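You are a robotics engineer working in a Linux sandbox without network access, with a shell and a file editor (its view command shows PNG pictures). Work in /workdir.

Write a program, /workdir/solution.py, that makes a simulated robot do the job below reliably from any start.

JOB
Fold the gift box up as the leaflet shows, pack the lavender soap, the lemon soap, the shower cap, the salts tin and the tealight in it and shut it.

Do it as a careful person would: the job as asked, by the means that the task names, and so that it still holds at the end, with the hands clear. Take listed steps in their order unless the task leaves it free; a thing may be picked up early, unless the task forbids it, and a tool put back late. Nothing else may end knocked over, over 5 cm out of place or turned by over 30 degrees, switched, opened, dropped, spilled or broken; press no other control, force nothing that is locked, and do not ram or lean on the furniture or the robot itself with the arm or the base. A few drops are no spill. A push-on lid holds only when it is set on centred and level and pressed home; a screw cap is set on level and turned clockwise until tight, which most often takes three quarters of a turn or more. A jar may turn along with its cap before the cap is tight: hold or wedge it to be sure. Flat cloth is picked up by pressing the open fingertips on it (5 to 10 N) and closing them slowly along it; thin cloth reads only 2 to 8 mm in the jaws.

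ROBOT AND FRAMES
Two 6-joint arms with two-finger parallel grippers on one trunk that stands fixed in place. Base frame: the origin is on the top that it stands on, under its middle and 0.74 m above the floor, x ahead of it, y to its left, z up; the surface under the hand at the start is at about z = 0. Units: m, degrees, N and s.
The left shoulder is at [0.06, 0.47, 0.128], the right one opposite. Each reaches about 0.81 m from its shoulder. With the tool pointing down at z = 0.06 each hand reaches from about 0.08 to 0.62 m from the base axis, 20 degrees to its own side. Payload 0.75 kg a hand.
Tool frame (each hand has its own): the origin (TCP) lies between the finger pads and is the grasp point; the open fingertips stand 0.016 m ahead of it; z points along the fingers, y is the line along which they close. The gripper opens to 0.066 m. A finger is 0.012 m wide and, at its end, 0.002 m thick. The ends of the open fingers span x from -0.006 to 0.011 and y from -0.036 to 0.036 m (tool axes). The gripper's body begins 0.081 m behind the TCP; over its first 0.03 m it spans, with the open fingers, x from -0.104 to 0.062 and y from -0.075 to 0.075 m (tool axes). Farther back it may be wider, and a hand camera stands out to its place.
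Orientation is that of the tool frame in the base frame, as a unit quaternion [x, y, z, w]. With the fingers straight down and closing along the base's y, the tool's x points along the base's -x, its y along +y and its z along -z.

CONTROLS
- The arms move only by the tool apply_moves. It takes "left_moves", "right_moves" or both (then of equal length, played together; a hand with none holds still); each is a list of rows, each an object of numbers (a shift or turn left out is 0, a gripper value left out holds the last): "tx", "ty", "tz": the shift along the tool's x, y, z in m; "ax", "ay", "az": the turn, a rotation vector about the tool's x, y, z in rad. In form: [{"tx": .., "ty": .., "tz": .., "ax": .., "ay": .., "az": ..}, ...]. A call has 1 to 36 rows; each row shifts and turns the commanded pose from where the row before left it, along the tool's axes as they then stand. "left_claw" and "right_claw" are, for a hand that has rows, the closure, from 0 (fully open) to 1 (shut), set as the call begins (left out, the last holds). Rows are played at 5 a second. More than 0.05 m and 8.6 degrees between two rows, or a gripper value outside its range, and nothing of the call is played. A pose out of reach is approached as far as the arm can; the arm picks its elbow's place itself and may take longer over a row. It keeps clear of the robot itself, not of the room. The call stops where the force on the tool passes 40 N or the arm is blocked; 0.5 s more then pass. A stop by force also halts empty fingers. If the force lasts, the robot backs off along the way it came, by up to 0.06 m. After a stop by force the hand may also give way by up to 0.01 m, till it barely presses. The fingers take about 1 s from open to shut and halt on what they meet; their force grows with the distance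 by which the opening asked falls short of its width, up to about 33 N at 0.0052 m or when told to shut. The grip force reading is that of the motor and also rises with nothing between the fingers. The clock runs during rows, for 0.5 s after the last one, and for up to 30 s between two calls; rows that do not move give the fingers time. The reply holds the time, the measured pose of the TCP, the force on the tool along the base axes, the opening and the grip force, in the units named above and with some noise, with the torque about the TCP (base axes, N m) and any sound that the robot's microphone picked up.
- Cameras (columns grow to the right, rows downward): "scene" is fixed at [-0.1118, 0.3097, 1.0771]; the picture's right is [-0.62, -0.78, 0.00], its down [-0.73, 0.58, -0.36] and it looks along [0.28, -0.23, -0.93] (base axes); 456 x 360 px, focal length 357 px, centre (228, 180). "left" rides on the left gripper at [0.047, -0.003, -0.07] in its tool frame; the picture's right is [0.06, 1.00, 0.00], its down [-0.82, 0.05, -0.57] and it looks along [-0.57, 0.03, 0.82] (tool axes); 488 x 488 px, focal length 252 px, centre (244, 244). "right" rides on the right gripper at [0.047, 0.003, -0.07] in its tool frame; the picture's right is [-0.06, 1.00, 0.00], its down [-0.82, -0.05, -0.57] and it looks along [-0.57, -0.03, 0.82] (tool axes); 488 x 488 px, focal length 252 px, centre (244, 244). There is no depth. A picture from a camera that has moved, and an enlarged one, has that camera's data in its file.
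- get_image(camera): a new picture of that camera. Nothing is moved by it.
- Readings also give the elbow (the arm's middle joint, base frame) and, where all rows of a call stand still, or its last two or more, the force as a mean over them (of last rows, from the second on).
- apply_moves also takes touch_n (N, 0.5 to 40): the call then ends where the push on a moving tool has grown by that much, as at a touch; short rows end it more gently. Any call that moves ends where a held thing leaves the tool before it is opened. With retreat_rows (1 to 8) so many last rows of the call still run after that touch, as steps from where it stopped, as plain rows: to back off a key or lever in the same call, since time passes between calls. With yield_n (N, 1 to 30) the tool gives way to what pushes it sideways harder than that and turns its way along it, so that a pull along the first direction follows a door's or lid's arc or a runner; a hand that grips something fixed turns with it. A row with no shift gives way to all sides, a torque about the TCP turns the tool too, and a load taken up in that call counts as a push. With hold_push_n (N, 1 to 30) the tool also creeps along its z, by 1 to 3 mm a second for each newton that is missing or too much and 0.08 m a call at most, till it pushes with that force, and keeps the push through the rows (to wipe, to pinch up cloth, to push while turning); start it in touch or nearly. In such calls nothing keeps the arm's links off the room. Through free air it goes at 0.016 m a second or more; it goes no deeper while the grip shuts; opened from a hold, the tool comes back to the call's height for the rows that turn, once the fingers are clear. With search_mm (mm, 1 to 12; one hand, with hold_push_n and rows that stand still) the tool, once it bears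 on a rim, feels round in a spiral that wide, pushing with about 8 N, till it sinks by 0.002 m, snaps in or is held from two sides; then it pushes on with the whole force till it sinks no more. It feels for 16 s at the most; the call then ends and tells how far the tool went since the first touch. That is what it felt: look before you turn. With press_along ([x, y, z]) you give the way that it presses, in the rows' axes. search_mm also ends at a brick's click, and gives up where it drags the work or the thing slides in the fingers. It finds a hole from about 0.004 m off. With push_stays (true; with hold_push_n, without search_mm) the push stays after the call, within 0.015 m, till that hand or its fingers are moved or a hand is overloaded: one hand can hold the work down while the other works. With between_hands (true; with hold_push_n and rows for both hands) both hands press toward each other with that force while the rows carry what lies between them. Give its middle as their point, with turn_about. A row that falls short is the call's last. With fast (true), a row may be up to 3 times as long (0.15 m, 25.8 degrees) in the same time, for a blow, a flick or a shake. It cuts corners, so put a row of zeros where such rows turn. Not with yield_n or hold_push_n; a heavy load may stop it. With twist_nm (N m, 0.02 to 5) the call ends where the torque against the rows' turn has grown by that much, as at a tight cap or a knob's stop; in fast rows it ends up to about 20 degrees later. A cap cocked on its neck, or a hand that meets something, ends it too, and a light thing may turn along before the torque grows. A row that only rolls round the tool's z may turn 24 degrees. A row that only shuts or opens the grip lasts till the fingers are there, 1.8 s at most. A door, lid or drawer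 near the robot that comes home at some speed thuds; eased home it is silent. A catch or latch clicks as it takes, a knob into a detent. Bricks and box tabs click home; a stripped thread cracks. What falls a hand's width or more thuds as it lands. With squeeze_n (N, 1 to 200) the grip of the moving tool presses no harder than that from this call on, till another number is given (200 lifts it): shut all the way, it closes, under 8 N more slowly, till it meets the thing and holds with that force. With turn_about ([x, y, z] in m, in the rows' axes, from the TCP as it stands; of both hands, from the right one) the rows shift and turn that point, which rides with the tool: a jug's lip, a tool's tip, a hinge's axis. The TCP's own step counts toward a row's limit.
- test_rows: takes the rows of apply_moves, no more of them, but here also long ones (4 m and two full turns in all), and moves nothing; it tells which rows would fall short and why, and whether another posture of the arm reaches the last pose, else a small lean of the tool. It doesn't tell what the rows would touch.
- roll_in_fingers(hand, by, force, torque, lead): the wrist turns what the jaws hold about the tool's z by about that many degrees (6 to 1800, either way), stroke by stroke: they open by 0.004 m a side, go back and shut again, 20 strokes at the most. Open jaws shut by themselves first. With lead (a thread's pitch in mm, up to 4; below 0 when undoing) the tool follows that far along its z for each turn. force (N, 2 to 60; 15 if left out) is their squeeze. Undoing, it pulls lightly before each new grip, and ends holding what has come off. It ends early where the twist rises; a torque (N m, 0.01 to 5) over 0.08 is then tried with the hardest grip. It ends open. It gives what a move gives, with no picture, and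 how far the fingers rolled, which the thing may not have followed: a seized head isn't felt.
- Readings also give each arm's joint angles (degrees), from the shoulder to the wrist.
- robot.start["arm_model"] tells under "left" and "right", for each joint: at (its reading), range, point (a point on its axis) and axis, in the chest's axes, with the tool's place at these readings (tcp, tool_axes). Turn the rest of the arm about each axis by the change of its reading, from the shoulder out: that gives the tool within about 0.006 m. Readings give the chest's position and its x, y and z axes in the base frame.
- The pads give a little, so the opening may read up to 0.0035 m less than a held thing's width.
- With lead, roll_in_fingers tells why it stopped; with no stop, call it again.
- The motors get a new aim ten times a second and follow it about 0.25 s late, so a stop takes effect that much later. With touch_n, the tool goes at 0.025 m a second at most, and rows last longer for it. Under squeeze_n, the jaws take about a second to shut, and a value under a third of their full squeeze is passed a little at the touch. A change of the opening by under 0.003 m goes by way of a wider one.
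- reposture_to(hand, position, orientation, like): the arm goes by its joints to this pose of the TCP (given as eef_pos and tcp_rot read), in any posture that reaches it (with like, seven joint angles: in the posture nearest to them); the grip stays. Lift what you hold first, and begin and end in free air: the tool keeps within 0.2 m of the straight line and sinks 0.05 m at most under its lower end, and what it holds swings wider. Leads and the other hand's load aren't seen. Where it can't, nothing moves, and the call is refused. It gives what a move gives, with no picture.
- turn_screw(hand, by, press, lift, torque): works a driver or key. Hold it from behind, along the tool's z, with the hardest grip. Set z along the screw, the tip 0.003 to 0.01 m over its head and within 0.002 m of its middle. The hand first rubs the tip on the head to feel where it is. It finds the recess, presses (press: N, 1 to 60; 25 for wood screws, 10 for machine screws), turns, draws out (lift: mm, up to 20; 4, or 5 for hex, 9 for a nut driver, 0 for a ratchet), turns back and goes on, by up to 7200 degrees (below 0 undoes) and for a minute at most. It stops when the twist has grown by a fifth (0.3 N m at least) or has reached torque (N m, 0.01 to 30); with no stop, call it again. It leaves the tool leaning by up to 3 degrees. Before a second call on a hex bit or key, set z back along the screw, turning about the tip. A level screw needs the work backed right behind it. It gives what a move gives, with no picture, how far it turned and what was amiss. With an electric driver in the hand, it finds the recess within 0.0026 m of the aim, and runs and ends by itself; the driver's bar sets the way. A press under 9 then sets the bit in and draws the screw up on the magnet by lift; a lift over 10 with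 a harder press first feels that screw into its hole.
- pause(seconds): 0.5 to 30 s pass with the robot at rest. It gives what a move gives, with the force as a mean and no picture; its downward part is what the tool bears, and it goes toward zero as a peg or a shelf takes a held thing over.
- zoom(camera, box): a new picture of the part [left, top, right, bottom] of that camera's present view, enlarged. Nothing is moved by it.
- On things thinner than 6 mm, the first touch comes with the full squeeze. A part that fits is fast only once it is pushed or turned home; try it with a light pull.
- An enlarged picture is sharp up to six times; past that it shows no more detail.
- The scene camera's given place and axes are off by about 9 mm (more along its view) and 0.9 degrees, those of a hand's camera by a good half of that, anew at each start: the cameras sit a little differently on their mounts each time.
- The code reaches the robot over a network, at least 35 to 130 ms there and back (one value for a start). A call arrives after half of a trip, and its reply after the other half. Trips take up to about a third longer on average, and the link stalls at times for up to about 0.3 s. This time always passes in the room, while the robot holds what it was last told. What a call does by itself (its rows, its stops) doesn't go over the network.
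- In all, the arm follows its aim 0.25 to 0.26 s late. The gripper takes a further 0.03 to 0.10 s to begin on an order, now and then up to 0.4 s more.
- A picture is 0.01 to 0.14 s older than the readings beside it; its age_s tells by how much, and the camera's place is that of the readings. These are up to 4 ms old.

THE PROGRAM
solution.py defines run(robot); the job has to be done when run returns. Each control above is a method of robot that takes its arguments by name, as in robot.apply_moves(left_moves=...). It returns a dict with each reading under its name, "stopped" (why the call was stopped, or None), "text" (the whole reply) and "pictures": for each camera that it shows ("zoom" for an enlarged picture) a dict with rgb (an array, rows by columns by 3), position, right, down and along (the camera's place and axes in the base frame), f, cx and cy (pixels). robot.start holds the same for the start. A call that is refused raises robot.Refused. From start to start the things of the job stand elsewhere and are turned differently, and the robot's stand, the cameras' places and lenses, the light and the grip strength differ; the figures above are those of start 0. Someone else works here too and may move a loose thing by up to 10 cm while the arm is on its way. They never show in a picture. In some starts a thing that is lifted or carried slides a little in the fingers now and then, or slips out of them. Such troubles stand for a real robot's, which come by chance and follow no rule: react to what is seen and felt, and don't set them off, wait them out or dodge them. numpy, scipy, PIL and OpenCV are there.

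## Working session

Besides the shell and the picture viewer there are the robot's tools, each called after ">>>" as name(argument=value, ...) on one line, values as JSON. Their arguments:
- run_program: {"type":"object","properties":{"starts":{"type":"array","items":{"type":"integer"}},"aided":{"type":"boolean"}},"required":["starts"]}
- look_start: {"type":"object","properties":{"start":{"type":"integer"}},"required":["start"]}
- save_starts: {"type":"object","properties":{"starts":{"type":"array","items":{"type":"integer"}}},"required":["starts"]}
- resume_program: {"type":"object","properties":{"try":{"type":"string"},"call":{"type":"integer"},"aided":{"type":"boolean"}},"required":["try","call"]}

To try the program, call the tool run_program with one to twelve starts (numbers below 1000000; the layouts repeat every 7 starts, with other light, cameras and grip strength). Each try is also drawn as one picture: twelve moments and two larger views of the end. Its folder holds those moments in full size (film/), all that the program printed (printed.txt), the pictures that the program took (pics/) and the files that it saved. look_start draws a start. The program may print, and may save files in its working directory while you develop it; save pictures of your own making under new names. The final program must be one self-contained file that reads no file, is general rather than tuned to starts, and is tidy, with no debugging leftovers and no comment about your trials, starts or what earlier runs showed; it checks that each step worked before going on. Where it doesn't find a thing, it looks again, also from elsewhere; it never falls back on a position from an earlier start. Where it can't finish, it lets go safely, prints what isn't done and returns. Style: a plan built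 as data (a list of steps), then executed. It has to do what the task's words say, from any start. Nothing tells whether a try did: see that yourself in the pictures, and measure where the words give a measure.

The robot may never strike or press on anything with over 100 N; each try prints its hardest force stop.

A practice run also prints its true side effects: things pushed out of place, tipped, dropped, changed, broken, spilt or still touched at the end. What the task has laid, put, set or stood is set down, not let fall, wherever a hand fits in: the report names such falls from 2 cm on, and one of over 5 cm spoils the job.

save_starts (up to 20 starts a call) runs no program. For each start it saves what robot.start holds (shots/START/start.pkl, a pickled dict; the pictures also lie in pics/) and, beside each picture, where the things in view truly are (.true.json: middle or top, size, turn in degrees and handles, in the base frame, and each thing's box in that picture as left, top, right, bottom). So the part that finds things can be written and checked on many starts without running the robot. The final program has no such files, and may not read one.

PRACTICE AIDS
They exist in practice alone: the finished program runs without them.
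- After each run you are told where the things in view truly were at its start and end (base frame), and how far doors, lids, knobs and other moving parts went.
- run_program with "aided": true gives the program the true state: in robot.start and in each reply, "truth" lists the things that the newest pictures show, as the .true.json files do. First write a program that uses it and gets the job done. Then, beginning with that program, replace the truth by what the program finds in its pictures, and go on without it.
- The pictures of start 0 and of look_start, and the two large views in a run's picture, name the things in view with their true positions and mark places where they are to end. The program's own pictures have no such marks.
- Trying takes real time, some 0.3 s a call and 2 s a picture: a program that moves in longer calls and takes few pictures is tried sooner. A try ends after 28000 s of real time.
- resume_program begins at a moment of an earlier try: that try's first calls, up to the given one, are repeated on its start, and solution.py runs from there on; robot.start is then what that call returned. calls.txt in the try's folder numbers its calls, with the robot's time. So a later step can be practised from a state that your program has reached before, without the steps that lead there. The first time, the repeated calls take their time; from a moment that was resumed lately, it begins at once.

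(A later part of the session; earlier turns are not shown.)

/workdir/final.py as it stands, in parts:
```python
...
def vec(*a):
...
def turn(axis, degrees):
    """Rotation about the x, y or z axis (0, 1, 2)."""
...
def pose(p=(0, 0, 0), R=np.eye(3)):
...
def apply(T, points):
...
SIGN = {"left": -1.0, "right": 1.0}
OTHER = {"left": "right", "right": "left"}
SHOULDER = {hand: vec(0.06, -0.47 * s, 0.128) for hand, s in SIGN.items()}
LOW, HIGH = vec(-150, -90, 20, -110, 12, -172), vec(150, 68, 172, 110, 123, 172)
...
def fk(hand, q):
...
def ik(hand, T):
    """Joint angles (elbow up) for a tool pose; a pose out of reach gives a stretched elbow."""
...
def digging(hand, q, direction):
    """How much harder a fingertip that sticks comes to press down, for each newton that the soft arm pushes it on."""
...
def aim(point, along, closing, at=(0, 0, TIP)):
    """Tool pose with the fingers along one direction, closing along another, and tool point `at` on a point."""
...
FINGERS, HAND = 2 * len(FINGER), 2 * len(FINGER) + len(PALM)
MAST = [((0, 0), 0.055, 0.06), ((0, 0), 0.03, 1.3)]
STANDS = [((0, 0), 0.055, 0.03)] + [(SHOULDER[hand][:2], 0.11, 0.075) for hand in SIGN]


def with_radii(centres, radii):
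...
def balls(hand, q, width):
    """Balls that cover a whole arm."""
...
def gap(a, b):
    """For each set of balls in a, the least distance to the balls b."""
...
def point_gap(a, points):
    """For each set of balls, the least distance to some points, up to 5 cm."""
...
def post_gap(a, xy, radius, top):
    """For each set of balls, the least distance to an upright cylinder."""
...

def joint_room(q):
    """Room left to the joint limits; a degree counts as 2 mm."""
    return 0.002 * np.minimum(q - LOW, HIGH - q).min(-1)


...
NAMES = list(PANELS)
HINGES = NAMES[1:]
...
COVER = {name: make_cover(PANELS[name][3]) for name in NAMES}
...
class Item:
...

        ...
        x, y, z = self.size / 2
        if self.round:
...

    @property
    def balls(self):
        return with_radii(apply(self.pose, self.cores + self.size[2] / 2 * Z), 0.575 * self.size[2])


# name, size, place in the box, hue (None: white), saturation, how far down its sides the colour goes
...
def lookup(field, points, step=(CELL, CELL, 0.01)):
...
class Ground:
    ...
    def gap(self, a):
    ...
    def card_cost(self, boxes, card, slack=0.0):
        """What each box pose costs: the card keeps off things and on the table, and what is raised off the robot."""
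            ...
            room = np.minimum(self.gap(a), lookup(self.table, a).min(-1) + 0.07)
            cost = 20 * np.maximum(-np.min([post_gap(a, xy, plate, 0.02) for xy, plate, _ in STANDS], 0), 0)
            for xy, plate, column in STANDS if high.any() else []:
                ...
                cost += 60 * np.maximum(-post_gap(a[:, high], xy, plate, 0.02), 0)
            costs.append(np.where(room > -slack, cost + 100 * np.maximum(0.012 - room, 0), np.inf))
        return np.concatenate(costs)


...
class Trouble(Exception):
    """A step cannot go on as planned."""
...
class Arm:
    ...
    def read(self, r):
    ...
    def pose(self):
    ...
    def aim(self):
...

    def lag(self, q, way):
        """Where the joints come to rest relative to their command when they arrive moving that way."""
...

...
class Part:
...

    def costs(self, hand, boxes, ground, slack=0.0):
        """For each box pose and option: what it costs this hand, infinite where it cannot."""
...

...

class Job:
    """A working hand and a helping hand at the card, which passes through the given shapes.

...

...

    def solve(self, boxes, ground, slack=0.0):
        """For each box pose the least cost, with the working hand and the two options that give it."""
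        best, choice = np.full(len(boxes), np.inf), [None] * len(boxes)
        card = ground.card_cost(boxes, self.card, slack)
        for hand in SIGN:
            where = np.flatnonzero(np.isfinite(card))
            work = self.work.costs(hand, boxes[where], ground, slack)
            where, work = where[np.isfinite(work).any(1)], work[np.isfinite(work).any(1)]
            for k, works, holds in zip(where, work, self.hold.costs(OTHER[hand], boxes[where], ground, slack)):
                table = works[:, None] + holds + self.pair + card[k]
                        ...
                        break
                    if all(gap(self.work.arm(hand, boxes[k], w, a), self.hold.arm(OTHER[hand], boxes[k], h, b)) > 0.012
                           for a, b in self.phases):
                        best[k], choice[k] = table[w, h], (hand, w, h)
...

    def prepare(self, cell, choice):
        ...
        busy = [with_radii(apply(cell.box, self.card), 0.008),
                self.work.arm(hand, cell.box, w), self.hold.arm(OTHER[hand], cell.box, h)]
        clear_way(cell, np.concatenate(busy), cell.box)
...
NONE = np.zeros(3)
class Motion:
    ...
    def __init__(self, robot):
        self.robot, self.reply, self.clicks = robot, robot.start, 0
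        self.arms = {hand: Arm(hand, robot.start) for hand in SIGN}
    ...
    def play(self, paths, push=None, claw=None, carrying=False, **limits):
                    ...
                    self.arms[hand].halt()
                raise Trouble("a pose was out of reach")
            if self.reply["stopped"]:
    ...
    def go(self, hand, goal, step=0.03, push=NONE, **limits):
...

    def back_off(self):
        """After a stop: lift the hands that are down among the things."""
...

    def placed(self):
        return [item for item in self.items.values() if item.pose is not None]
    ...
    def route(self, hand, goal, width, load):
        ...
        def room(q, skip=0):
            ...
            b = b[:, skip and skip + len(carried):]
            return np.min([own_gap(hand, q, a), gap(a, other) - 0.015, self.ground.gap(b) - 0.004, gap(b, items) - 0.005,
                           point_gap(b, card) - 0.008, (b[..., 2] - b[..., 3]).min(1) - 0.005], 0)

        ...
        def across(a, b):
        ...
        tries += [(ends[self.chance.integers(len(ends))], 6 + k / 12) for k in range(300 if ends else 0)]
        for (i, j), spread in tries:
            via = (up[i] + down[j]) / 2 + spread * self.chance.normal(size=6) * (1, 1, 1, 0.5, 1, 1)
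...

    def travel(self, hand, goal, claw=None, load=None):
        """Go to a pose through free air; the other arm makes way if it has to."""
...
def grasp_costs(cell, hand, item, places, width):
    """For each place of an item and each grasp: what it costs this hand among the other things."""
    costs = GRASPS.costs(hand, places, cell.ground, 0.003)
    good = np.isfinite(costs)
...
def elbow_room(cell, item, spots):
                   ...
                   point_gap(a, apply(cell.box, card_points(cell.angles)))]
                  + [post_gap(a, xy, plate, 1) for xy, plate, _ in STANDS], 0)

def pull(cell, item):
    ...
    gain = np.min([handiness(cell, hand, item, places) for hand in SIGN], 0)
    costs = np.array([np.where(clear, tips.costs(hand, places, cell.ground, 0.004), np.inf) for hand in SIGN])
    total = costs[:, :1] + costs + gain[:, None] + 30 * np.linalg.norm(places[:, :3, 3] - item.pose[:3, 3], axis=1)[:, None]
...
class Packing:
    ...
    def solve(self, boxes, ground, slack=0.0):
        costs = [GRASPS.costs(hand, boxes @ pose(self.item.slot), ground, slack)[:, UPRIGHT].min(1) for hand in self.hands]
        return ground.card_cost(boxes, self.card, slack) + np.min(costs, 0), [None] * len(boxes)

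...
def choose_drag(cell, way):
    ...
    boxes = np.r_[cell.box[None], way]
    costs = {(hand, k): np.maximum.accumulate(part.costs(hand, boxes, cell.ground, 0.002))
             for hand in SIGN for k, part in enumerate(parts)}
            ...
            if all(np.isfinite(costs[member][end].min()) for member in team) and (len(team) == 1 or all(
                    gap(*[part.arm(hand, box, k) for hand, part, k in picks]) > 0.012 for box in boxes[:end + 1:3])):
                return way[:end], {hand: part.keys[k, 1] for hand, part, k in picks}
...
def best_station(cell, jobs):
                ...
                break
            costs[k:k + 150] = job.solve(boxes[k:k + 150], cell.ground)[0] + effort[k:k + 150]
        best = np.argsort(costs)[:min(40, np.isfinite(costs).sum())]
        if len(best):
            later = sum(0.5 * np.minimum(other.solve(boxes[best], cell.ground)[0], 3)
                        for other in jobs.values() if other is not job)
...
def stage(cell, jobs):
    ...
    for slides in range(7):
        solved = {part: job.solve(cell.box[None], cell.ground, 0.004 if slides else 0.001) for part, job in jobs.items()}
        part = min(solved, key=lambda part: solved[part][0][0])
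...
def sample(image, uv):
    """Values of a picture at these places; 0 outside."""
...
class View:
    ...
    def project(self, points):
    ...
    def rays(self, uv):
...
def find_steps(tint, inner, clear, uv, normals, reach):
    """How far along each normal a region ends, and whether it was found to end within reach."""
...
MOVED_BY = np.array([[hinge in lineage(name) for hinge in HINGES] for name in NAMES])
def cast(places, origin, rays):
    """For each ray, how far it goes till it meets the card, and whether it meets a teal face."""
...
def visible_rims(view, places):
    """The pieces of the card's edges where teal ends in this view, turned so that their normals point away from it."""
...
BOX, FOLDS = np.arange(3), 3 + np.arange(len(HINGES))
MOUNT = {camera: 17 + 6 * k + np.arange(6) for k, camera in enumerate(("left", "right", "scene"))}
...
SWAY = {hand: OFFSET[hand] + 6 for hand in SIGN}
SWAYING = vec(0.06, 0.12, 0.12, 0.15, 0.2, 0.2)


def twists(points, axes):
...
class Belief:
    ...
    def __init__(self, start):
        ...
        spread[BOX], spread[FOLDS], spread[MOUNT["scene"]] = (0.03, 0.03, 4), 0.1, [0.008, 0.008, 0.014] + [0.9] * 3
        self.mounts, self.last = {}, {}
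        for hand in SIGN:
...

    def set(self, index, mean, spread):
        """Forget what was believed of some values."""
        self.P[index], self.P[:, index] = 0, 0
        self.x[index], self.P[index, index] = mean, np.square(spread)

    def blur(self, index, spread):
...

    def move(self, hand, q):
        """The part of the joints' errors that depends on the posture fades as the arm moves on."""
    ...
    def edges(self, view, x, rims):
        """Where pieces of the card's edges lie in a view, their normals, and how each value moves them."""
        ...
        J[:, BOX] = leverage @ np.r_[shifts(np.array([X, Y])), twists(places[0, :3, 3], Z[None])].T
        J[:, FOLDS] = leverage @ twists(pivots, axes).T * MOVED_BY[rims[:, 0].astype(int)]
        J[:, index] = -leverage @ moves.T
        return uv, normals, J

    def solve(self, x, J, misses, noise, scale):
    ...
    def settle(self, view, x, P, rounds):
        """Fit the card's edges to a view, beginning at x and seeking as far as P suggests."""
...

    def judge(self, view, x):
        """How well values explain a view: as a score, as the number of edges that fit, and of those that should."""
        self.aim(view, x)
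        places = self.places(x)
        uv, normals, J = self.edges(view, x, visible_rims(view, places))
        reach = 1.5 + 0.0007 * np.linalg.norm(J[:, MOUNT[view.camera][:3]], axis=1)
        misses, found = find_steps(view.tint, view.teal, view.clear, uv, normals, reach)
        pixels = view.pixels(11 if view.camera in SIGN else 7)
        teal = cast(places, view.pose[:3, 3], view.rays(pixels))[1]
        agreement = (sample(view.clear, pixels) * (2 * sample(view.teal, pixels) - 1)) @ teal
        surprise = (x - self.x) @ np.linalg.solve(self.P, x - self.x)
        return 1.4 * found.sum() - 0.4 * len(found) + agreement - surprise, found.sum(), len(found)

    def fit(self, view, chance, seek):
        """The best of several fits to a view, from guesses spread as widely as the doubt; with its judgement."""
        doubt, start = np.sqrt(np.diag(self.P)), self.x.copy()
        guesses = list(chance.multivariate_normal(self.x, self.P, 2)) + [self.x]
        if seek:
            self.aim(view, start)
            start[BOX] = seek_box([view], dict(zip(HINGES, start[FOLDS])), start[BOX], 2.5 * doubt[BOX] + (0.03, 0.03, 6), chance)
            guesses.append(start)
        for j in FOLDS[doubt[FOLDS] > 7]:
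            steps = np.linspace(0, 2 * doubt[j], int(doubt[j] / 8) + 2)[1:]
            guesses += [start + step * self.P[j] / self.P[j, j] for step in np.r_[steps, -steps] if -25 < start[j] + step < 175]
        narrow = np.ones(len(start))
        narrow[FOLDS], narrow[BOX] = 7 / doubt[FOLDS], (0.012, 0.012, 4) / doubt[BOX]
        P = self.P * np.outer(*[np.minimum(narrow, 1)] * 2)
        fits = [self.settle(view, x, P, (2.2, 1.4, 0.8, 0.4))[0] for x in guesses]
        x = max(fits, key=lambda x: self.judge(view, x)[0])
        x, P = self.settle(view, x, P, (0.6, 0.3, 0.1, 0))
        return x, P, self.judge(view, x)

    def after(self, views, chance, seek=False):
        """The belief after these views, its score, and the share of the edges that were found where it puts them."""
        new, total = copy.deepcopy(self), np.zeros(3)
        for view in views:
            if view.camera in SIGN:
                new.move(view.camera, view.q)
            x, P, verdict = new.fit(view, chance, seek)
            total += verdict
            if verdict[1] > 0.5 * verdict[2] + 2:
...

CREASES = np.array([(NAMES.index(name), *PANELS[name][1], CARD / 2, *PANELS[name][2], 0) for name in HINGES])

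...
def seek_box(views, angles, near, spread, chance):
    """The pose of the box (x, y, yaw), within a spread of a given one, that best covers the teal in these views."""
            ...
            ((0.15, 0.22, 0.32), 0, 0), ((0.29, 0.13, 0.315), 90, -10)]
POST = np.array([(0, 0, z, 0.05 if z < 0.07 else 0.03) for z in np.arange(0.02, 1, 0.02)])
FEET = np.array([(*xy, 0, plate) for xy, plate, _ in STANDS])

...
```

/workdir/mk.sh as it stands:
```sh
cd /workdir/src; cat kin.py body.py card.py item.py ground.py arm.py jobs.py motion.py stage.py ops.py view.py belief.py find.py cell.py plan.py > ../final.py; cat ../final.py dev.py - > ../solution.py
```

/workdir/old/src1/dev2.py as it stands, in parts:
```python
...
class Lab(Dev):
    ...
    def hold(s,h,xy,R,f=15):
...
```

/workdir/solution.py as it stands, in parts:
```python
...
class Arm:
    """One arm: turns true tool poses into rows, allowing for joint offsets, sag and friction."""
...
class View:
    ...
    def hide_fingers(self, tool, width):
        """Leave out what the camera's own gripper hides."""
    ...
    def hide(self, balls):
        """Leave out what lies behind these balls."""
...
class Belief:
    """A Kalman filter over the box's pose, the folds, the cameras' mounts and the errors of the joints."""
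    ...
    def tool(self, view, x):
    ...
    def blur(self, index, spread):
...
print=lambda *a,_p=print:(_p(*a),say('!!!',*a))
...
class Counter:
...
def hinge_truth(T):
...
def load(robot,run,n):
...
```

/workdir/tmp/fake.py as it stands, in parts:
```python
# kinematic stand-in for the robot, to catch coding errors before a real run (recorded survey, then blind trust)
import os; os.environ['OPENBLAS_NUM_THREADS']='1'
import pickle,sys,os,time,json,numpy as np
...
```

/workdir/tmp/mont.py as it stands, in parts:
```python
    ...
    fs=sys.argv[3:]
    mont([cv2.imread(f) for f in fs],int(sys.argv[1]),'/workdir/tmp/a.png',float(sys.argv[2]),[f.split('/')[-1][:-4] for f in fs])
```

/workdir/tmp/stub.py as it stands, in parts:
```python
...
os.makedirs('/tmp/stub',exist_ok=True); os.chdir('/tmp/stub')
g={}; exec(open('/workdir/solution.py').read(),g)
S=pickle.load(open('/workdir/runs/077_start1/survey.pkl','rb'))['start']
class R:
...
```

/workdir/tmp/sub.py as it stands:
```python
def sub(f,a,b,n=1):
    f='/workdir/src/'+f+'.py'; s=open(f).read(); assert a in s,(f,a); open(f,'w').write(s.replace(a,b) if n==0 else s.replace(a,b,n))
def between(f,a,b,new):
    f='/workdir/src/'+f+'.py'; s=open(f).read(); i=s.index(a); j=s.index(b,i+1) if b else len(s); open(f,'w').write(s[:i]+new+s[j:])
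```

```bash
cd /workdir; cat > tmp/e1.py <<'EOF'
exec(open('/workdir/tmp/sub.py').read())
# ---- A: mast and guard
sub('body','''MAST = [((0, 0), 0.055, 0.06), ((0, 0), 0.03, 1.3)]
STANDS = [((0, 0), 0.055, 0.03)] + [(SHOULDER[hand][:2], 0.11, 0.075) for hand in SIGN]
''','''MAST_FOOT, MAST_LEAN = vec(0.033, 0, 0), vec(-0.33, 0, 1)
PLINTHS = [((0, 0), 0.055)] + [(SHOULDER[hand][:2], 0.11) for hand in SIGN]
''')
between('body','def joint_room',None,'''def mast_gap(a, radius):
    """For each set of balls, the least distance to the leaning mast of the scene camera."""
    off = a[..., :3] - MAST_FOOT - a[..., 2:3] * MAST_LEAN
    return (np.hypot(0.95 * off[..., 0], off[..., 1]) - radius - a[..., 3]).min(-1)


def table_gap(a):
    return (a[..., 2] - a[..., 3]).min(-1)


def joint_room(q):
    """Room left to the joint limits; a degree counts as 2 mm."""
    return 0.002 * np.minimum(q - LOW, HIGH - q).min(-1)


def own_gap(hand, q, a):
    """Room left to the joint limits, the arm's base and the mast."""
    base = SHOULDER[hand][:2]
    return np.min([joint_room(q), mast_gap(a, 0.029), post_gap(a, (0, 0), 0.06, 0.068),
                   post_gap(a[..., :HAND, :], base, 0.12, 0.082), post_gap(a[..., :HAND, :], base, 0.08, 0.18)], 0)
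''')
between('ground','            cost = 20 * np.maximum(-np.min','            costs.append','''            cost = 20 * np.maximum(-np.min([post_gap(a, *plinth, 0.02) for plinth in PLINTHS], 0), 0)
            if high.any():
                a = a[:, high]
                room = np.min([room, mast_gap(a, 0.02)] + [post_gap(a, SHOULDER[hand], 0.075, 1) for hand in SIGN], 0)
                cost += sum(60 * np.maximum(-post_gap(a, *plinth, 0.02), 0) for plinth in PLINTHS)
''')
sub('stage','[post_gap(a, xy, plate, 1) for xy, plate, _ in STANDS]','[post_gap(a, *plinth, 1) for plinth in PLINTHS]')
sub('cell','''POST = np.array([(0, 0, z, 0.05 if z < 0.07 else 0.03) for z in np.arange(0.02, 1, 0.02)])
FEET = np.array([(*xy, 0, plate) for xy, plate, _ in STANDS])''','''MAST = np.r_[with_radii(MAST_FOOT + np.arange(0.04, 0.9, 0.02)[:, None] * MAST_LEAN, 0.024), [(0, 0, 0.03, 0.055)]]
FEET = np.array([(*xy, 0, radius) for xy, radius in PLINTHS])''')
sub('cell','[POST]','[MAST]')
sub('arm','''    def lag(self''','''    def felt(self, q, width):
        """Balls that cover the arm where the robot's own guard, which goes by the readings, takes it to be."""
        return balls(self.hand, q - self.offset, width)

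    def lag(self''')
between('jobs','    def costs(self, hand','class Job','''    def costs(self, cell, hand, boxes, slack=0.0):
        """For each box pose and option: what it costs this hand, infinite where it cannot."""
        costs = np.full((len(boxes), len(self.options)), np.inf)
        wrists = apply(boxes, self.keys[:, 1, :3, 3] - 0.2 * self.keys[:, 1, :3, 2])
        near = np.argwhere(np.linalg.norm(wrists - SHOULDER[hand], axis=-1) < 0.605)
        for chunk in np.array_split(near, len(near) * len(self.widths) // 2000 + 1):
            q = ik(hand, boxes[chunk[:, 0], None] @ self.keys[chunk[:, 1]])
            good = (joint_room(q).min(-1) > -0.01) & (np.abs(np.diff(q, axis=1)).max((1, 2), initial=0) < 120)
            a = balls(hand, q[good], self.widths)
            room = np.min([cell.leeway(hand, q[good], self.widths), cell.ground.gap(a) - 0.004,
                           table_gap(a[..., FINGERS:, :]) - 0.005], (0, 2))
            room = np.minimum(room, lookup(cell.ground.table, a[:, 1, [0, FINGERS // 2]]).min(-1))
            cramped = np.maximum(0.26 - np.linalg.norm(a[:, 1, 0, :2] - SHOULDER[hand][:2], axis=1), 0)
            jam = np.maximum(digging(hand, q[good, 1], boxes[chunk[good, 0], :3, :3] @ self.scrape) - 0.75, 0)
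            cost = 100 * np.maximum(0.015 - room, 0) + 20 * cramped + 6 * jam
            costs[tuple(chunk[good].T)] = np.where(room > -slack, cost, np.inf)
        return costs + self.cost

    def arm(self, cell, hand, box, option, keys=slice(None)):
        """Balls that cover the arm at the key poses of an option, as the robot's guard sees it."""
        return cell.arms[hand].felt(ik(hand, box @ self.keys[option, keys]), self.widths[keys]).reshape(-1, 4)


''')
sub('jobs','def solve(self, boxes, ground, slack','def solve(self, cell, boxes, slack')
sub('jobs','card = ground.card_cost','card = cell.ground.card_cost')
sub('jobs','self.work.costs(hand, boxes[where], ground, slack)','self.work.costs(cell, hand, boxes[where], slack)')
sub('jobs','self.hold.costs(OTHER[hand], boxes[where], ground, slack)','self.hold.costs(cell, OTHER[hand], boxes[where], slack)')
sub('jobs','''all(gap(self.work.arm(hand, boxes[k], w, a), self.hold.arm(OTHER[hand], boxes[k], h, b)) > 0.012
                           for a, b in self.phases):''','''all(gap(self.work.arm(cell, hand, boxes[k], w, a), self.hold.arm(cell, OTHER[hand], boxes[k], h, b))
                           > 0.01 + cell.caution for a, b in self.phases):''')
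sub('jobs','self.work.arm(hand, cell.box, w), self.hold.arm(OTHER[hand], cell.box, h)]','self.work.arm(cell, hand, cell.box, w), self.hold.arm(cell, OTHER[hand], cell.box, h)]')
sub('stage','GRASPS.costs(hand, places, cell.ground, 0.003)','GRASPS.costs(cell, hand, places, 0.003)')
sub('stage','tips.costs(hand, places, cell.ground, 0.004)','tips.costs(cell, hand, places, 0.004)')
sub('stage','def solve(self, boxes, ground, slack','def solve(self, cell, boxes, slack')
sub('stage','GRASPS.costs(hand, boxes @ pose(self.item.slot), ground, slack)','GRASPS.costs(cell, hand, boxes @ pose(self.item.slot), slack)')
sub('stage','return ground.card_cost(boxes, self.card','return cell.ground.card_cost(boxes, self.card')
sub('stage','part.costs(hand, boxes, cell.ground, 0.002)','part.costs(cell, hand, boxes, 0.002)')
sub('stage','part.arm(hand, box, k)','part.arm(cell, hand, box, k)')
sub('stage','job.solve(boxes[k:k + 150], cell.ground)','job.solve(cell, boxes[k:k + 150])')
sub('stage','other.solve(boxes[best], cell.ground)','other.solve(cell, boxes[best])')
sub('stage','job.solve(cell.box[None], cell.ground, 0.004','job.solve(cell, cell.box[None], 0.004')
sub('motion','self.robot, self.reply, self.clicks = robot, robot.start, 0','self.robot, self.reply, self.clicks, self.caution = robot, robot.start, 0, 0.0')
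sub('motion','''                raise Trouble("a pose was out of reach")''','''                self.caution = min(self.caution + 0.004, 0.012)
                raise Trouble("a pose was out of reach")''')
between('motion','    def back_off','    def placed','''    def leeway(self, hand, q, width, other=False):
        """Room left till the robot's own guard stops an arm; if asked, also for coming near the other arm."""
        arm, partner = self.arms[hand], self.arms[OTHER[hand]]
        a = arm.felt(q, width)
        room = own_gap(hand, q - arm.offset, a)
        if other:
            room = np.minimum(room, gap(a, balls(partner.hand, partner.q, partner.width)) - 0.008)
        return room - self.caution

    def back_off(self):
        """After a stop: lift the hands that are down among the things, aslant where the robot itself is in the way."""
        for hand, arm in self.arms.items():
            goals = pose(0.07 * Z + np.r_[[NONE], 0.04 * turn(2, np.arange(0, 360, 45)) @ X]) @ arm.aim
            room = np.minimum(self.leeway(hand, ik(hand, goals), arm.width, True), 0)
            for goal in goals[np.argsort(-room, kind="stable")[:3]] if arm.pose[2, 3] < 0.13 else []:
                with contextlib.suppress(Trouble):
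                    self.go(hand, goal, 0.015)
                    break

''')
sub('motion','''            return np.min([own_gap(hand, q, a), gap(a, other) - 0.015, self.ground.gap(b) - 0.004, gap(b, items) - 0.005,
                           point_gap(b, card) - 0.008, (b[..., 2] - b[..., 3]).min(1) - 0.005], 0)''','''            return np.min([self.leeway(hand, q, width, True), gap(a, other) - 0.012, self.ground.gap(b) - 0.004,
                           gap(b, items) - 0.005, point_gap(b, card) - 0.008, table_gap(b) - 0.005], 0)''')
between('motion','        for (i, j), spread in tries:','    def travel','''        path = None
        for (i, j), spread in tries:
            via = (up[i] + down[j]) / 2 + spread * self.chance.normal(size=6) * (1, 1, 1, 0.5, 1, 1)
            via[1] -= spread / 2
            middle = np.r_[across(up[i], via), across(via, down[j])] if spread else across(up[i], down[j])
            stops = np.r_[up[i:i + 1], middle]
            clear = room(np.r_[middle, (stops[1:] + stops[:-1]) / 2]).min()
            if clear > least:
                least, path = clear, list(fk(hand, np.r_[up[i:0:-2][::-1], middle, down[:j][::2][::-1]][:-1])) + [goal]
            if least > 0:
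                break
        return path

''')
# ---- B: vision
sub('belief','''        self.mounts, self.last = {}, {}''','''        self.mounts, self.last, self.former = {}, {}, np.zeros(59)''')
sub('belief','''        self.P[index], self.P[:, index] = 0, 0
        self.x[index], self.P[index, index] = mean, np.square(spread)
''','''        self.former[index] = np.where(self.doubt[index] < LOOSE, self.x[index], self.former[index])
        self.P[index], self.P[:, index] = 0, 0
        self.x[index], self.P[index, index] = mean, np.square(spread)
''')
sub('belief','''    def set(self, index''','''    @property
    def doubt(self):
        return np.sqrt(np.diag(self.P))

    def set(self, index''')
sub('belief','''    def move(self, hand''','''    def loosen(self, index, spread):
        """Doubt some values by at least this much."""
        self.P[index, index] = np.maximum(self.P[index, index], np.square(spread))

    def move(self, hand''')
sub('belief','''SWAYING = vec(0.06, 0.12, 0.12, 0.15, 0.2, 0.2)
''','''SWAYING = vec(0.06, 0.12, 0.12, 0.15, 0.2, 0.2)
LOOSE = 7  # a fold that is doubted by more degrees than this may be anywhere
''')
sub('belief','''MOVED_BY[rims[:, 0].astype(int)]
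''','''MOVED_BY[rims[:, 0].astype(int)]
        if view.camera not in SIGN:
            J[:, FOLDS] *= self.doubt[FOLDS] > LOOSE
''')
between('belief','    def judge','CREASES = ','''    def judge(self, view, x):
        """How well values explain a view: as a score, and for each panel by how many edges fit, and how many should."""
        self.aim(view, x)
        places = self.places(x)
        rims = visible_rims(view, places)
        uv, normals, J = self.edges(view, x, rims)
        reach = 1.5 + 0.0007 * np.linalg.norm(J[:, MOUNT[view.camera][:3]], axis=1)
        found = find_steps(view.tint, view.teal, view.clear, uv, normals, reach)[1]
        pixels = view.pixels(11 if view.camera in SIGN else 7)
        teal = cast(places, view.pose[:3, 3], view.rays(pixels))[1]
        agreement = (sample(view.clear, pixels) * (2 * sample(view.teal, pixels) - 1)) @ teal
        step, loose = x - self.x, FOLDS[self.doubt[FOLDS] > LOOSE]
        step[loose] = np.minimum(np.abs(step[loose]), self.doubt[loose] * np.sqrt(6 + np.abs(step / self.doubt)[loose]))
        score = 1.4 * found.sum() - 0.4 * len(found) + agreement - step @ np.linalg.solve(self.P, step)
        return score, *(np.bincount(rims[:, 0].astype(int), counted, len(NAMES)) for counted in (found, None))

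    def fit(self, view, chance, seek):
        """The best of several fits to a view; folds in doubt are tried at all angles, one after the other."""
        doubt, narrow = self.doubt, np.ones(len(self.x))
        narrow[FOLDS], narrow[BOX] = 6 / doubt[FOLDS], (0.012, 0.012, 4) / doubt[BOX]
        P = self.P * np.outer(*[np.minimum(narrow, 1)] * 2)
        loose = np.isin(np.arange(len(doubt)), FOLDS) & (doubt > LOOSE)

        def best(guesses, spread, rounds):
            return max((self.settle(view, x, spread, rounds)[0] for x in guesses), key=lambda x: self.judge(view, x)[0])
        guesses = [self.x, np.where(loose, self.former, self.x)][:1 + loose.any()]
        for x in guesses[:] if seek else []:
            self.aim(view, x)
            box = seek_box([view], dict(zip(HINGES, x[FOLDS])), x[BOX], 2.5 * doubt[BOX] + (0.03, 0.03, 6), chance)
            guesses.append(np.r_[box, x[len(BOX):]])
        x = best(guesses + list(chance.multivariate_normal(self.x, P, 2)), P, (2.2, 1.4, 0.8, 0.4))
        for j in np.flatnonzero(loose):
            guesses = [np.where(np.arange(len(x)) == j, angle, x) for angle in np.arange(-55, 170, 11)]
            self.aim(view, x)
            panel = j - FOLDS[0] + 1
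            guesses = [g for g in guesses if sample(view.clear, view.project(apply(self.places(g)[panel], COVER[NAMES[panel]]))).any()]
            x = best([x] + guesses, P, (1.3, 0.6))
        x, P = self.settle(view, best([x], P, (1.4, 0.8)), P, (0.6, 0.3, 0.1, 0))
        return x, P, self.judge(view, x)

    def take(self, view, chance, seek):
        """Take in a view if it fits; returns its score, the number of edges that fit, and of those that should."""
        x, P, (score, found, due) = self.fit(view, chance, seek)
        amiss = FOLDS[(due[1:] > 9) & (found[1:] < 0.3 * due[1:]) & (self.doubt[FOLDS] < LOOSE)]
        if view.camera in SIGN and 0 < len(amiss) < 4:
            trial = copy.deepcopy(self)
            trial.set(amiss, self.x[amiss], 10)
            other = trial.fit(view, chance, seek)
            if other[2][0] > score + 8:
                self.set(amiss, self.x[amiss], 10)
                x, P, (score, found, due) = other
        if found.sum() > 0.5 * due.sum() + 2:
            before, spread, loose = self.x, self.doubt, self.doubt[FOLDS] > LOOSE
            shown = found @ MOVED_BY > np.maximum(5, 0.55 * due @ MOVED_BY)
            self.x, self.P = x, P
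            self.set(FOLDS[loose & ~shown], before[FOLDS[loose & ~shown]], spread[FOLDS[loose & ~shown]])
            if view.camera not in SIGN:
                self.loosen(FOLDS[loose], LOOSE + 1)
        return score, found.sum(), due.sum()

    def after(self, views, chance, seek=False):
        """The belief after these views, its score, and the share of the edges that were found where it puts them."""
        new, total = copy.deepcopy(self), np.zeros(3)
        for view in views:
            if view.camera in SIGN:
                new.move(view.camera, view.q)
            total += new.take(view, chance, seek)
        return new, total[0], total[1] / (total[2] + 5)


''')
EOF
python3 tmp/e1.py; ls runs/080_start3 | head -20; ls runs/080_start3/pic*.pkl | wc -l; grep -n ' \* ' runs/080_start3/log.txt | sed -n 1,12p | cut -c1-200
```

```text
calls.txt
film
film.png
ground.pkl
log.txt
pic100.pkl
pic104.pkl
pic11.pkl
pic114.pkl
pic115.pkl
pic116.pkl
pic117.pkl
pic118.pkl
pic119.pkl
pic120.pkl
pic124.pkl
pic125.pkl
pic128.pkl
pic13.pkl
pic138.pkl
211
13: * 22 scene x1 0.99 box 208 -157 -30 e(6 0 -0.4) 0s
16: * 24 left x1 0.95 box 206 -157 -30 e(4 0 -0.3) 0s
17: * sees True 0.97 tea(3 -1 0 0)
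22: * 30 left x2 0.99 box 208 -158 -30 e(6 -1 -0.3) 1s
23: * sees False 0.40 tea(8 2 2 0)
28: * 36 left x2 0.99 box 208 -158 -30 e(6 -1 -0.3) 1s
29: * sees True 1.00 tea(6 3 0 0)
32: * 40 right x2 0.99 box 208 -157 -30 e(6 0 -0.3) 1s
42: * 46 right x2 0.99 box 186 -141 -22 e(5 0 0.2) 1s
45: * 49 right x1 0.96 box 189 -142 -22 e(8 -1 -0.1) 0s
62: * 63 right x1 0.94 box 190 -144 -22 e(8 -1 -0.1) side+=44~1(44.2) 0s
71: * 71 right x1 0.86 box 188 -143 -22 e(7 0 -0.3) side+=87~0(87.7) back ear+=0~1(-14.4) 0s
```

```bash
cd /workdir; cat tmp/stub.py; cat > tmp/t9.py <<'EOF'
# offline single-step tests of the fold estimation on recorded pictures
import os; os.environ['OPENBLAS_NUM_THREADS']='1'
import pickle,sys,glob,time,re
exec(compile(open('/workdir/solution.py').read(),'/workdir/solution.py','exec')); import builtins; print=builtins.print
os.makedirs('/tmp/t9',exist_ok=True); os.chdir('/tmp/t9')
mode=sys.argv[1]; rng=np.random.default_rng(1); tot=collections.Counter(); t0=time.process_time()
for run in sys.argv[3:]:
    D='/workdir/runs/'+run; calls=sorted(int(re.findall(r'pic(\d+)',f)[0]) for f in glob.glob(D+'/pic*.pkl')); T={}; k=0
    for n in calls:
        cam,pic,fresh=pickle.load(open(f'{D}/pic{n}.pkl','rb')); now=hinge_truth(fresh); T.update(now)
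        if cam=='scene' or n<30 or not os.path.exists(f'{D}/st{n-1}.pkl') or len(now)<6: continue
        k+=1
        if k%int(sys.argv[2]): continue
        d=pickle.load(open(f'{D}/st{n-1}.pkl','rb')); B=Belief.__new__(Belief); B.__dict__.update(d['belief']); B.former=B.x.copy()
        arms={}
        for h,v in d['arms'].items(): o=Arm.__new__(Arm); o.__dict__.update(v); arms[h]=o
        truth=vec(*[T.get(h,0) for h in HINGES]); B.set(FOLDS,truth,np.where(np.abs(truth)>3,3,.5)); B.blur(BOX,(.002,.002,.7))
        pick=None
        if mode!='calm':
            cand=[h for h in now if h in HINGES and h not in('top','inner') and (abs(now[h])>8)]
            if not cand: continue
            pick=cand[rng.integers(len(cand))]; j=FOLDS[HINGES.index(pick)]
            wrong=B.x[j]+rng.normal()*12 if mode=='near' else rng.uniform(-20,110)
            if mode=='knock' and abs(wrong-B.x[j])<15: continue
            B.set(j,wrong,3 if mode=='knock' else 15); B.former[j]=0
        v=B.view(cam,pic); v.hide(np.r_[MAST,arms[OTHER[cam]].balls]); v.hide_fingers(B.tool(v,B.x),arms[cam].width)
        N,score,found=B.after([v],rng)
        err=N.x[FOLDS]-truth; s=N.doubt[FOLDS]
        bad=[f'{h}={N.x[FOLDS][i]:.0f}~{s[i]:.1f}({truth[i]:.0f})' for i,h in enumerate(HINGES) if h in now and abs(err[i])>7 and s[i]<4 and not(mode=='knock' and h==pick and abs(N.x[FOLDS][i]-wrong)<4)]
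        if pick: i=HINGES.index(pick); tot['right' if abs(err[i])<5 and s[i]<4 else 'loose' if s[i]>=4 else 'kept' if mode=='knock' and abs(N.x[FOLDS][i]-wrong)<4 else 'wrong']+=1
        tot['n']+=1; tot['bad']+=bool(bad); tot['poor']+=found<.7
        if bad: print(run[4:],n,cam,'%.2f'%found,pick and '%s from %.0f'%(pick,wrong),*bad)
print(mode,dict(tot),'%.2fs each'%((time.process_time()-t0)/tot['n']))
EOF
sh mk.sh </dev/null; R="080_start0 080_start1 080_start2 080_start3 080_start4 080_start5 080_start6"; (python3 tmp/t9.py calm 2 $R > /tmp/a1 2>&1 & python3 tmp/t9.py far 2 $R >/tmp/a2 2>&1; wait); tail -25 /tmp/a1; tail -25 /tmp/a2
```

```text
import sys,pickle,os,numpy as np
os.makedirs('/tmp/stub',exist_ok=True); os.chdir('/tmp/stub')
g={}; exec(open('/workdir/solution.py').read(),g)
S=pickle.load(open('/workdir/runs/077_start1/survey.pkl','rb'))['start']
class R:
    start=S
    def test_rows(s,**k): assert len(list(k.values())[0])<=36; return {'text':''}
    def apply_moves(s,**k): return dict(S,text='',stopped=None)
g['run'](R()); print('ok')
start2 351 right 0.83 None wing-=8~1.9(1)
start3 634 right 0.91 None lid=54~2.9(62)
start4 427 right 0.54 None wing+=80~1.0(87)
calm {'n': 188, 'bad': 3, 'poor': np.int64(65)} 0.37s each
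start2 83 left 0.80 side+ from -17 side+=-23~1.1(44)
start3 634 right 0.92 side+ from 65 lid=54~2.9(62)
start4 188 left 0.92 side+ from 42 side+=33~1.6(87)
start4 414 left 0.90 front ear+ from 69 front ear+=75~3.5(90)
start4 427 right 0.53 wing- from 6 wing+=80~1.0(87)
far {'right': 47, 'n': 182, 'bad': 5, 'poor': np.int64(66), 'loose': 131, 'wrong': 4} 0.74s each
```

```bash
cd /workdir; cat > tmp/t10.py <<'EOF'
# overlay of the true folds on recorded pictures: args run:call ...
import os; os.environ['OPENBLAS_NUM_THREADS']='1'
import pickle,sys,glob,time,re
sys.path.insert(0,'/workdir/tmp')
exec(compile(open('/workdir/solution.py').read(),'/workdir/solution.py','exec')); import builtins; print=builtins.print
ims=[]; rng=np.random.default_rng(1)
for a in sys.argv[1:]:
    run,n=a.split(':'); n=int(n); D='/workdir/runs/'+run; T={}
    for c in sorted(int(re.findall(r'pic(\d+)',f)[0]) for f in glob.glob(D+'/pic*.pkl')):
        if c<=n: cam,pic,fresh=pickle.load(open(f'{D}/pic{c}.pkl','rb')); T.update(hinge_truth(fresh))
    m=n-1
    while not os.path.exists(f'{D}/st{m}.pkl'): m-=1
    d=pickle.load(open(f'{D}/st{m}.pkl','rb')); B=Belief.__new__(Belief); B.__dict__.update(d['belief']); B.former=B.x.copy(); arms={}
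    for h,v in d['arms'].items(): o=Arm.__new__(Arm); o.__dict__.update(v); arms[h]=o
    truth=vec(*[T.get(h,0) for h in HINGES]); B.set(FOLDS,truth,.5); B.blur(BOX,(.003,.003,1))
    v=B.view(cam,pic); v.hide(np.concatenate([MAST]+[x.balls for h,x in arms.items() if h!=cam]))
    if cam in SIGN: v.hide_fingers(B.tool(v,B.x),arms[cam].width)
    x,P,(score,found,due)=B.fit(v,rng,False); B.aim(v,x)
    print(a,cam,'%.0f'%score,{k:(int(f),int(u),round(T.get(k,0))) for k,f,u in zip(NAMES,found,due) if u})
    im=np.ascontiguousarray(pic['rgb'][...,::-1]); im=np.uint8(im*(0.6+0.4*v.clear[...,None]))
    uv,nn,J=B.edges(v,x,visible_rims(v,B.places(x))); f=find_steps(v.tint,v.teal,v.clear,uv,nn,np.full(len(uv),3.5))[1]
    for u,o in zip(uv,f): cv2.circle(im,tuple(np.int32((u-.5)*16)),28,(0,255,255) if o else (0,0,255),-1,cv2.LINE_AA,4)
    cv2.putText(im,a[4:],(4,14),0,.5,(255,0,255),1); ims.append(cv2.resize(im,(400,400),interpolation=cv2.INTER_AREA))
while len(ims)%3 and len(ims)>3: ims.append(0*ims[0])
cv2.imwrite('/workdir/tmp/a.png',np.vstack([np.hstack(ims[k:k+3]) for k in range(0,len(ims),3)]))
EOF
python3 tmp/t10.py 080_start2:83 080_start4:188 080_start4:414 080_start4:427 080_start3:634 080_start2:351
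```

```text
080_start2:83 left 933 {'lid': (2, 4, 0), 'flap': (11, 11, 0), 'side+': (17, 17, 44), 'back ear+': (8, 8, 0), 'wing+': (30, 32, 0), 'wing-': (2, 3, 0)}
080_start4:188 left 783 {'floor': (0, 2, 0), 'back': (23, 26, 0), 'lid': (2, 2, 0), 'side+': (9, 9, 87), 'back ear+': (23, 27, 88), 'side-': (5, 5, 89), 'back ear-': (23, 23, 89), 'wing-': (6, 6, 0)}
080_start4:414 left 500 {'floor': (1, 1, 0), 'front': (14, 14, 90), 'top': (13, 13, 80), 'back': (14, 18, 0), 'lid': (2, 2, -1), 'side+': (34, 34, 89), 'back ear+': (9, 12, 88), 'wing+': (19, 19, 87)}
080_start4:427 right 270 {'floor': (5, 15, 0), 'front': (9, 20, 90), 'top': (1, 1, 80), 'inner': (1, 1, 99), 'back': (3, 4, 90), 'side+': (23, 34, 89), 'wing+': (0, 12, 87)}
080_start3:634 right 144 {'floor': (15, 15, 0), 'front': (23, 23, 89), 'top': (0, 1, 85), 'lid': (0, 14, 62), 'flap': (0, 35, 23), 'side+': (16, 16, 89), 'wing+': (3, 10, 90), 'front ear-': (0, 3, -38)}
080_start2:351 right 538 {'lid': (0, 4, 0), 'flap': (0, 9, 0), 'wing-': (0, 53, 1)}
```

View /workdir/tmp/a.png

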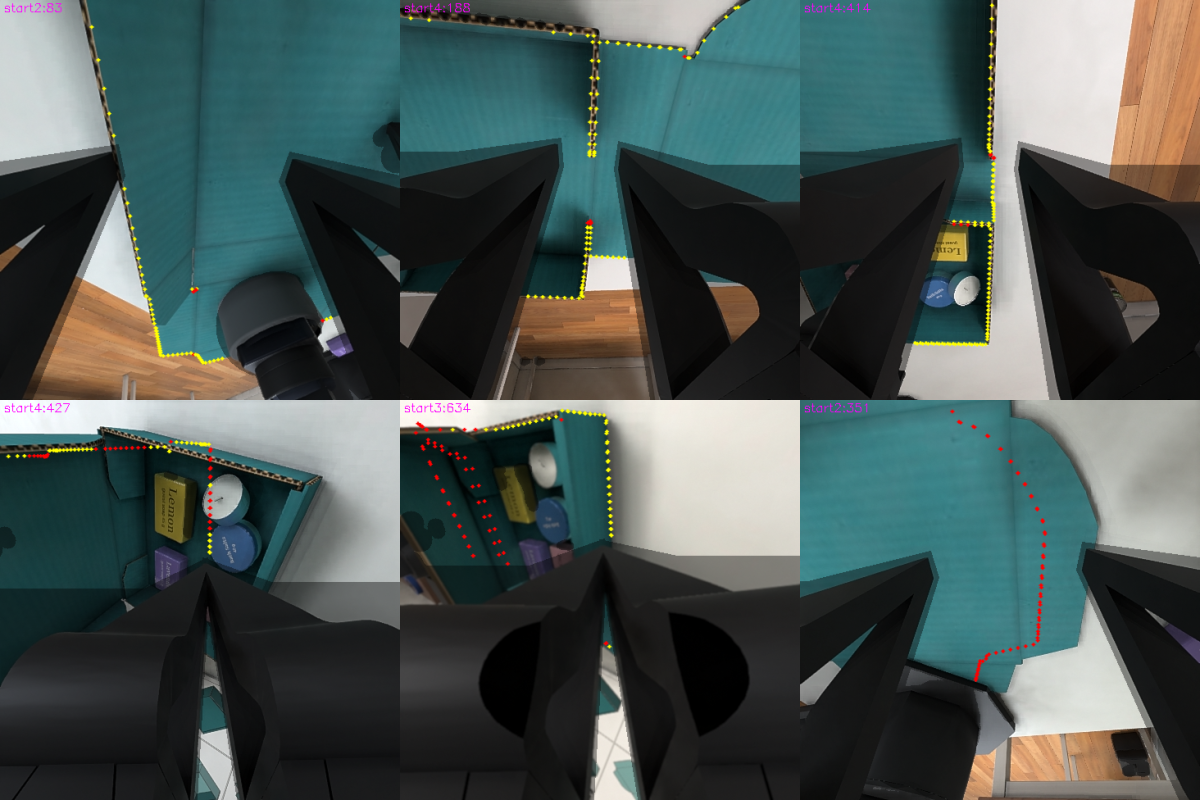

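```bash
cd /workdir; cat > tmp/e2.py <<'EOF'
exec(open('/workdir/tmp/sub.py').read())
between('belief','        def best(guesses, spread','    def take','''        def best(guesses, rounds):
            fits = [(self.settle(view, guess, P, rounds)[0], guess) for guess in guesses]
            return max(fits, key=lambda fit: self.judge(view, fit[0])[0])

        def in_view(x, panel):
            return sample(view.clear, view.project(apply(self.places(x)[panel], COVER[NAMES[panel]]))).any()
        guesses = [self.x, np.where(loose, self.former, self.x)][:1 + loose.any()]
        for x in guesses[:] if seek else []:
            self.aim(view, x)
            box = seek_box([view], dict(zip(HINGES, x[FOLDS])), x[BOX], 2.5 * doubt[BOX] + (0.03, 0.03, 6), chance)
            guesses.append(np.r_[box, x[len(BOX):]])
        x, start = best(guesses + list(chance.multivariate_normal(self.x, P, 2)), (2.2, 1.4, 0.8, 0.4))
        for j in np.flatnonzero(loose):
            self.aim(view, x)
            guesses = np.tile(np.where(loose, x, start if seek else self.x), (21, 1))
            guesses[:, j] = np.linspace(-55, 165, len(guesses))
            x = best([x] + [guess for guess in guesses if in_view(guess, j - FOLDS[0] + 1)], (1.6, 0.7))[0]
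        x, P = self.settle(view, x, P, (1.2, 0.6, 0.3, 0.1, 0))
        return x, P, self.judge(view, x)

''')
EOF
python3 tmp/e2.py; sh mk.sh </dev/null
python3 - <<'EOF'
s=open('/workdir/tmp/t9.py').read()
s=s.replace("""        pick=None
""","""        pick=None
        v=B.view(cam,pic); v.hide(np.r_[MAST,arms[OTHER[cam]].balls]); v.hide_fingers(B.tool(v,B.x),arms[cam].width)
        x,P,(sc,fo,du)=B.fit(v,rng,False)
        if fo.sum()<.8*du.sum(): continue
""").replace("and (abs(now[h])>8)]","and (abs(now[h])>8) and du[NAMES.index(h)]>=8]")
open('/workdir/tmp/t9.py','w').write(s)
EOF
R="080_start0 080_start1 080_start2 080_start3 080_start4 080_start5 080_start6"; (python3 tmp/t9.py knock 1 $R > /tmp/a1 2>&1 & python3 tmp/t9.py far 1 $R >/tmp/a2 2>&1; wait); tail -25 /tmp/a1; tail -25 /tmp/a2
```

```text
start1 178 right 0.77 front ear- from 18 front ear-=13~1.8(-17)
start1 195 right 0.62 front ear- from 23 front ear-=16~1.3(-17)
start1 217 right 0.77 front ear- from 84 front ear-=91~0.8(-17)
start2 242 left 0.86 side- from 27 side-=38~1.6(84)
start2 333 left 0.87 side- from 99 side-=91~2.0(84)
start2 492 right 0.59 side- from 15 side-=21~1.2(89)
start3 63 right 0.90 side+ from 26 side+=35~1.6(44)
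start3 308 left 0.76 flap from -16 flap=-26~1.4(49)
start3 402 right 0.90 side+ from -12 side+=-32~1.1(89)
start3 405 left 0.71 flap from 88 flap=81~2.4(54)
start3 444 right 0.89 front from 10 front=81~1.1(90)
start3 562 left 0.89 side- from -18 side-=43~3.6(76)
start3 567 left 0.93 side- from 14 side-=54~2.9(76)
start3 615 left 0.74 flap from 21 flap=33~2.7(53)
start3 625 right 0.89 flap from 23 flap=4~0.9(54)
start4 226 right 0.89 front from 62 front=82~2.7(90) top=14~3.5(80)
start4 278 left 0.88 side+ from 73 side+=79~0.6(89)
start4 347 left 0.63 side- from 11 side-=-8~2.9(89)
knock {'right': 80, 'n': 169, 'bad': 18, 'poor': np.int64(51), 'kept': 70, 'wrong': 18, 'loose': 1} 1.79s each
start2 521 right 0.85 side- from 18 side-=35~1.9(89)
start2 552 right 0.74 wing+ from 33 flap=70~1.8(53)
start3 128 right 0.94 back ear- from 99 back ear-=180~1.0(-24)
start3 615 left 0.74 flap from -15 flap=39~3.2(53)
start6 149 right 0.90 back ear- from 86 back ear-=-28~3.7(-40)
far {'right': 187, 'n': 209, 'bad': 5, 'poor': np.int64(9), 'loose': 17, 'wrong': 5} 1.64s each
```

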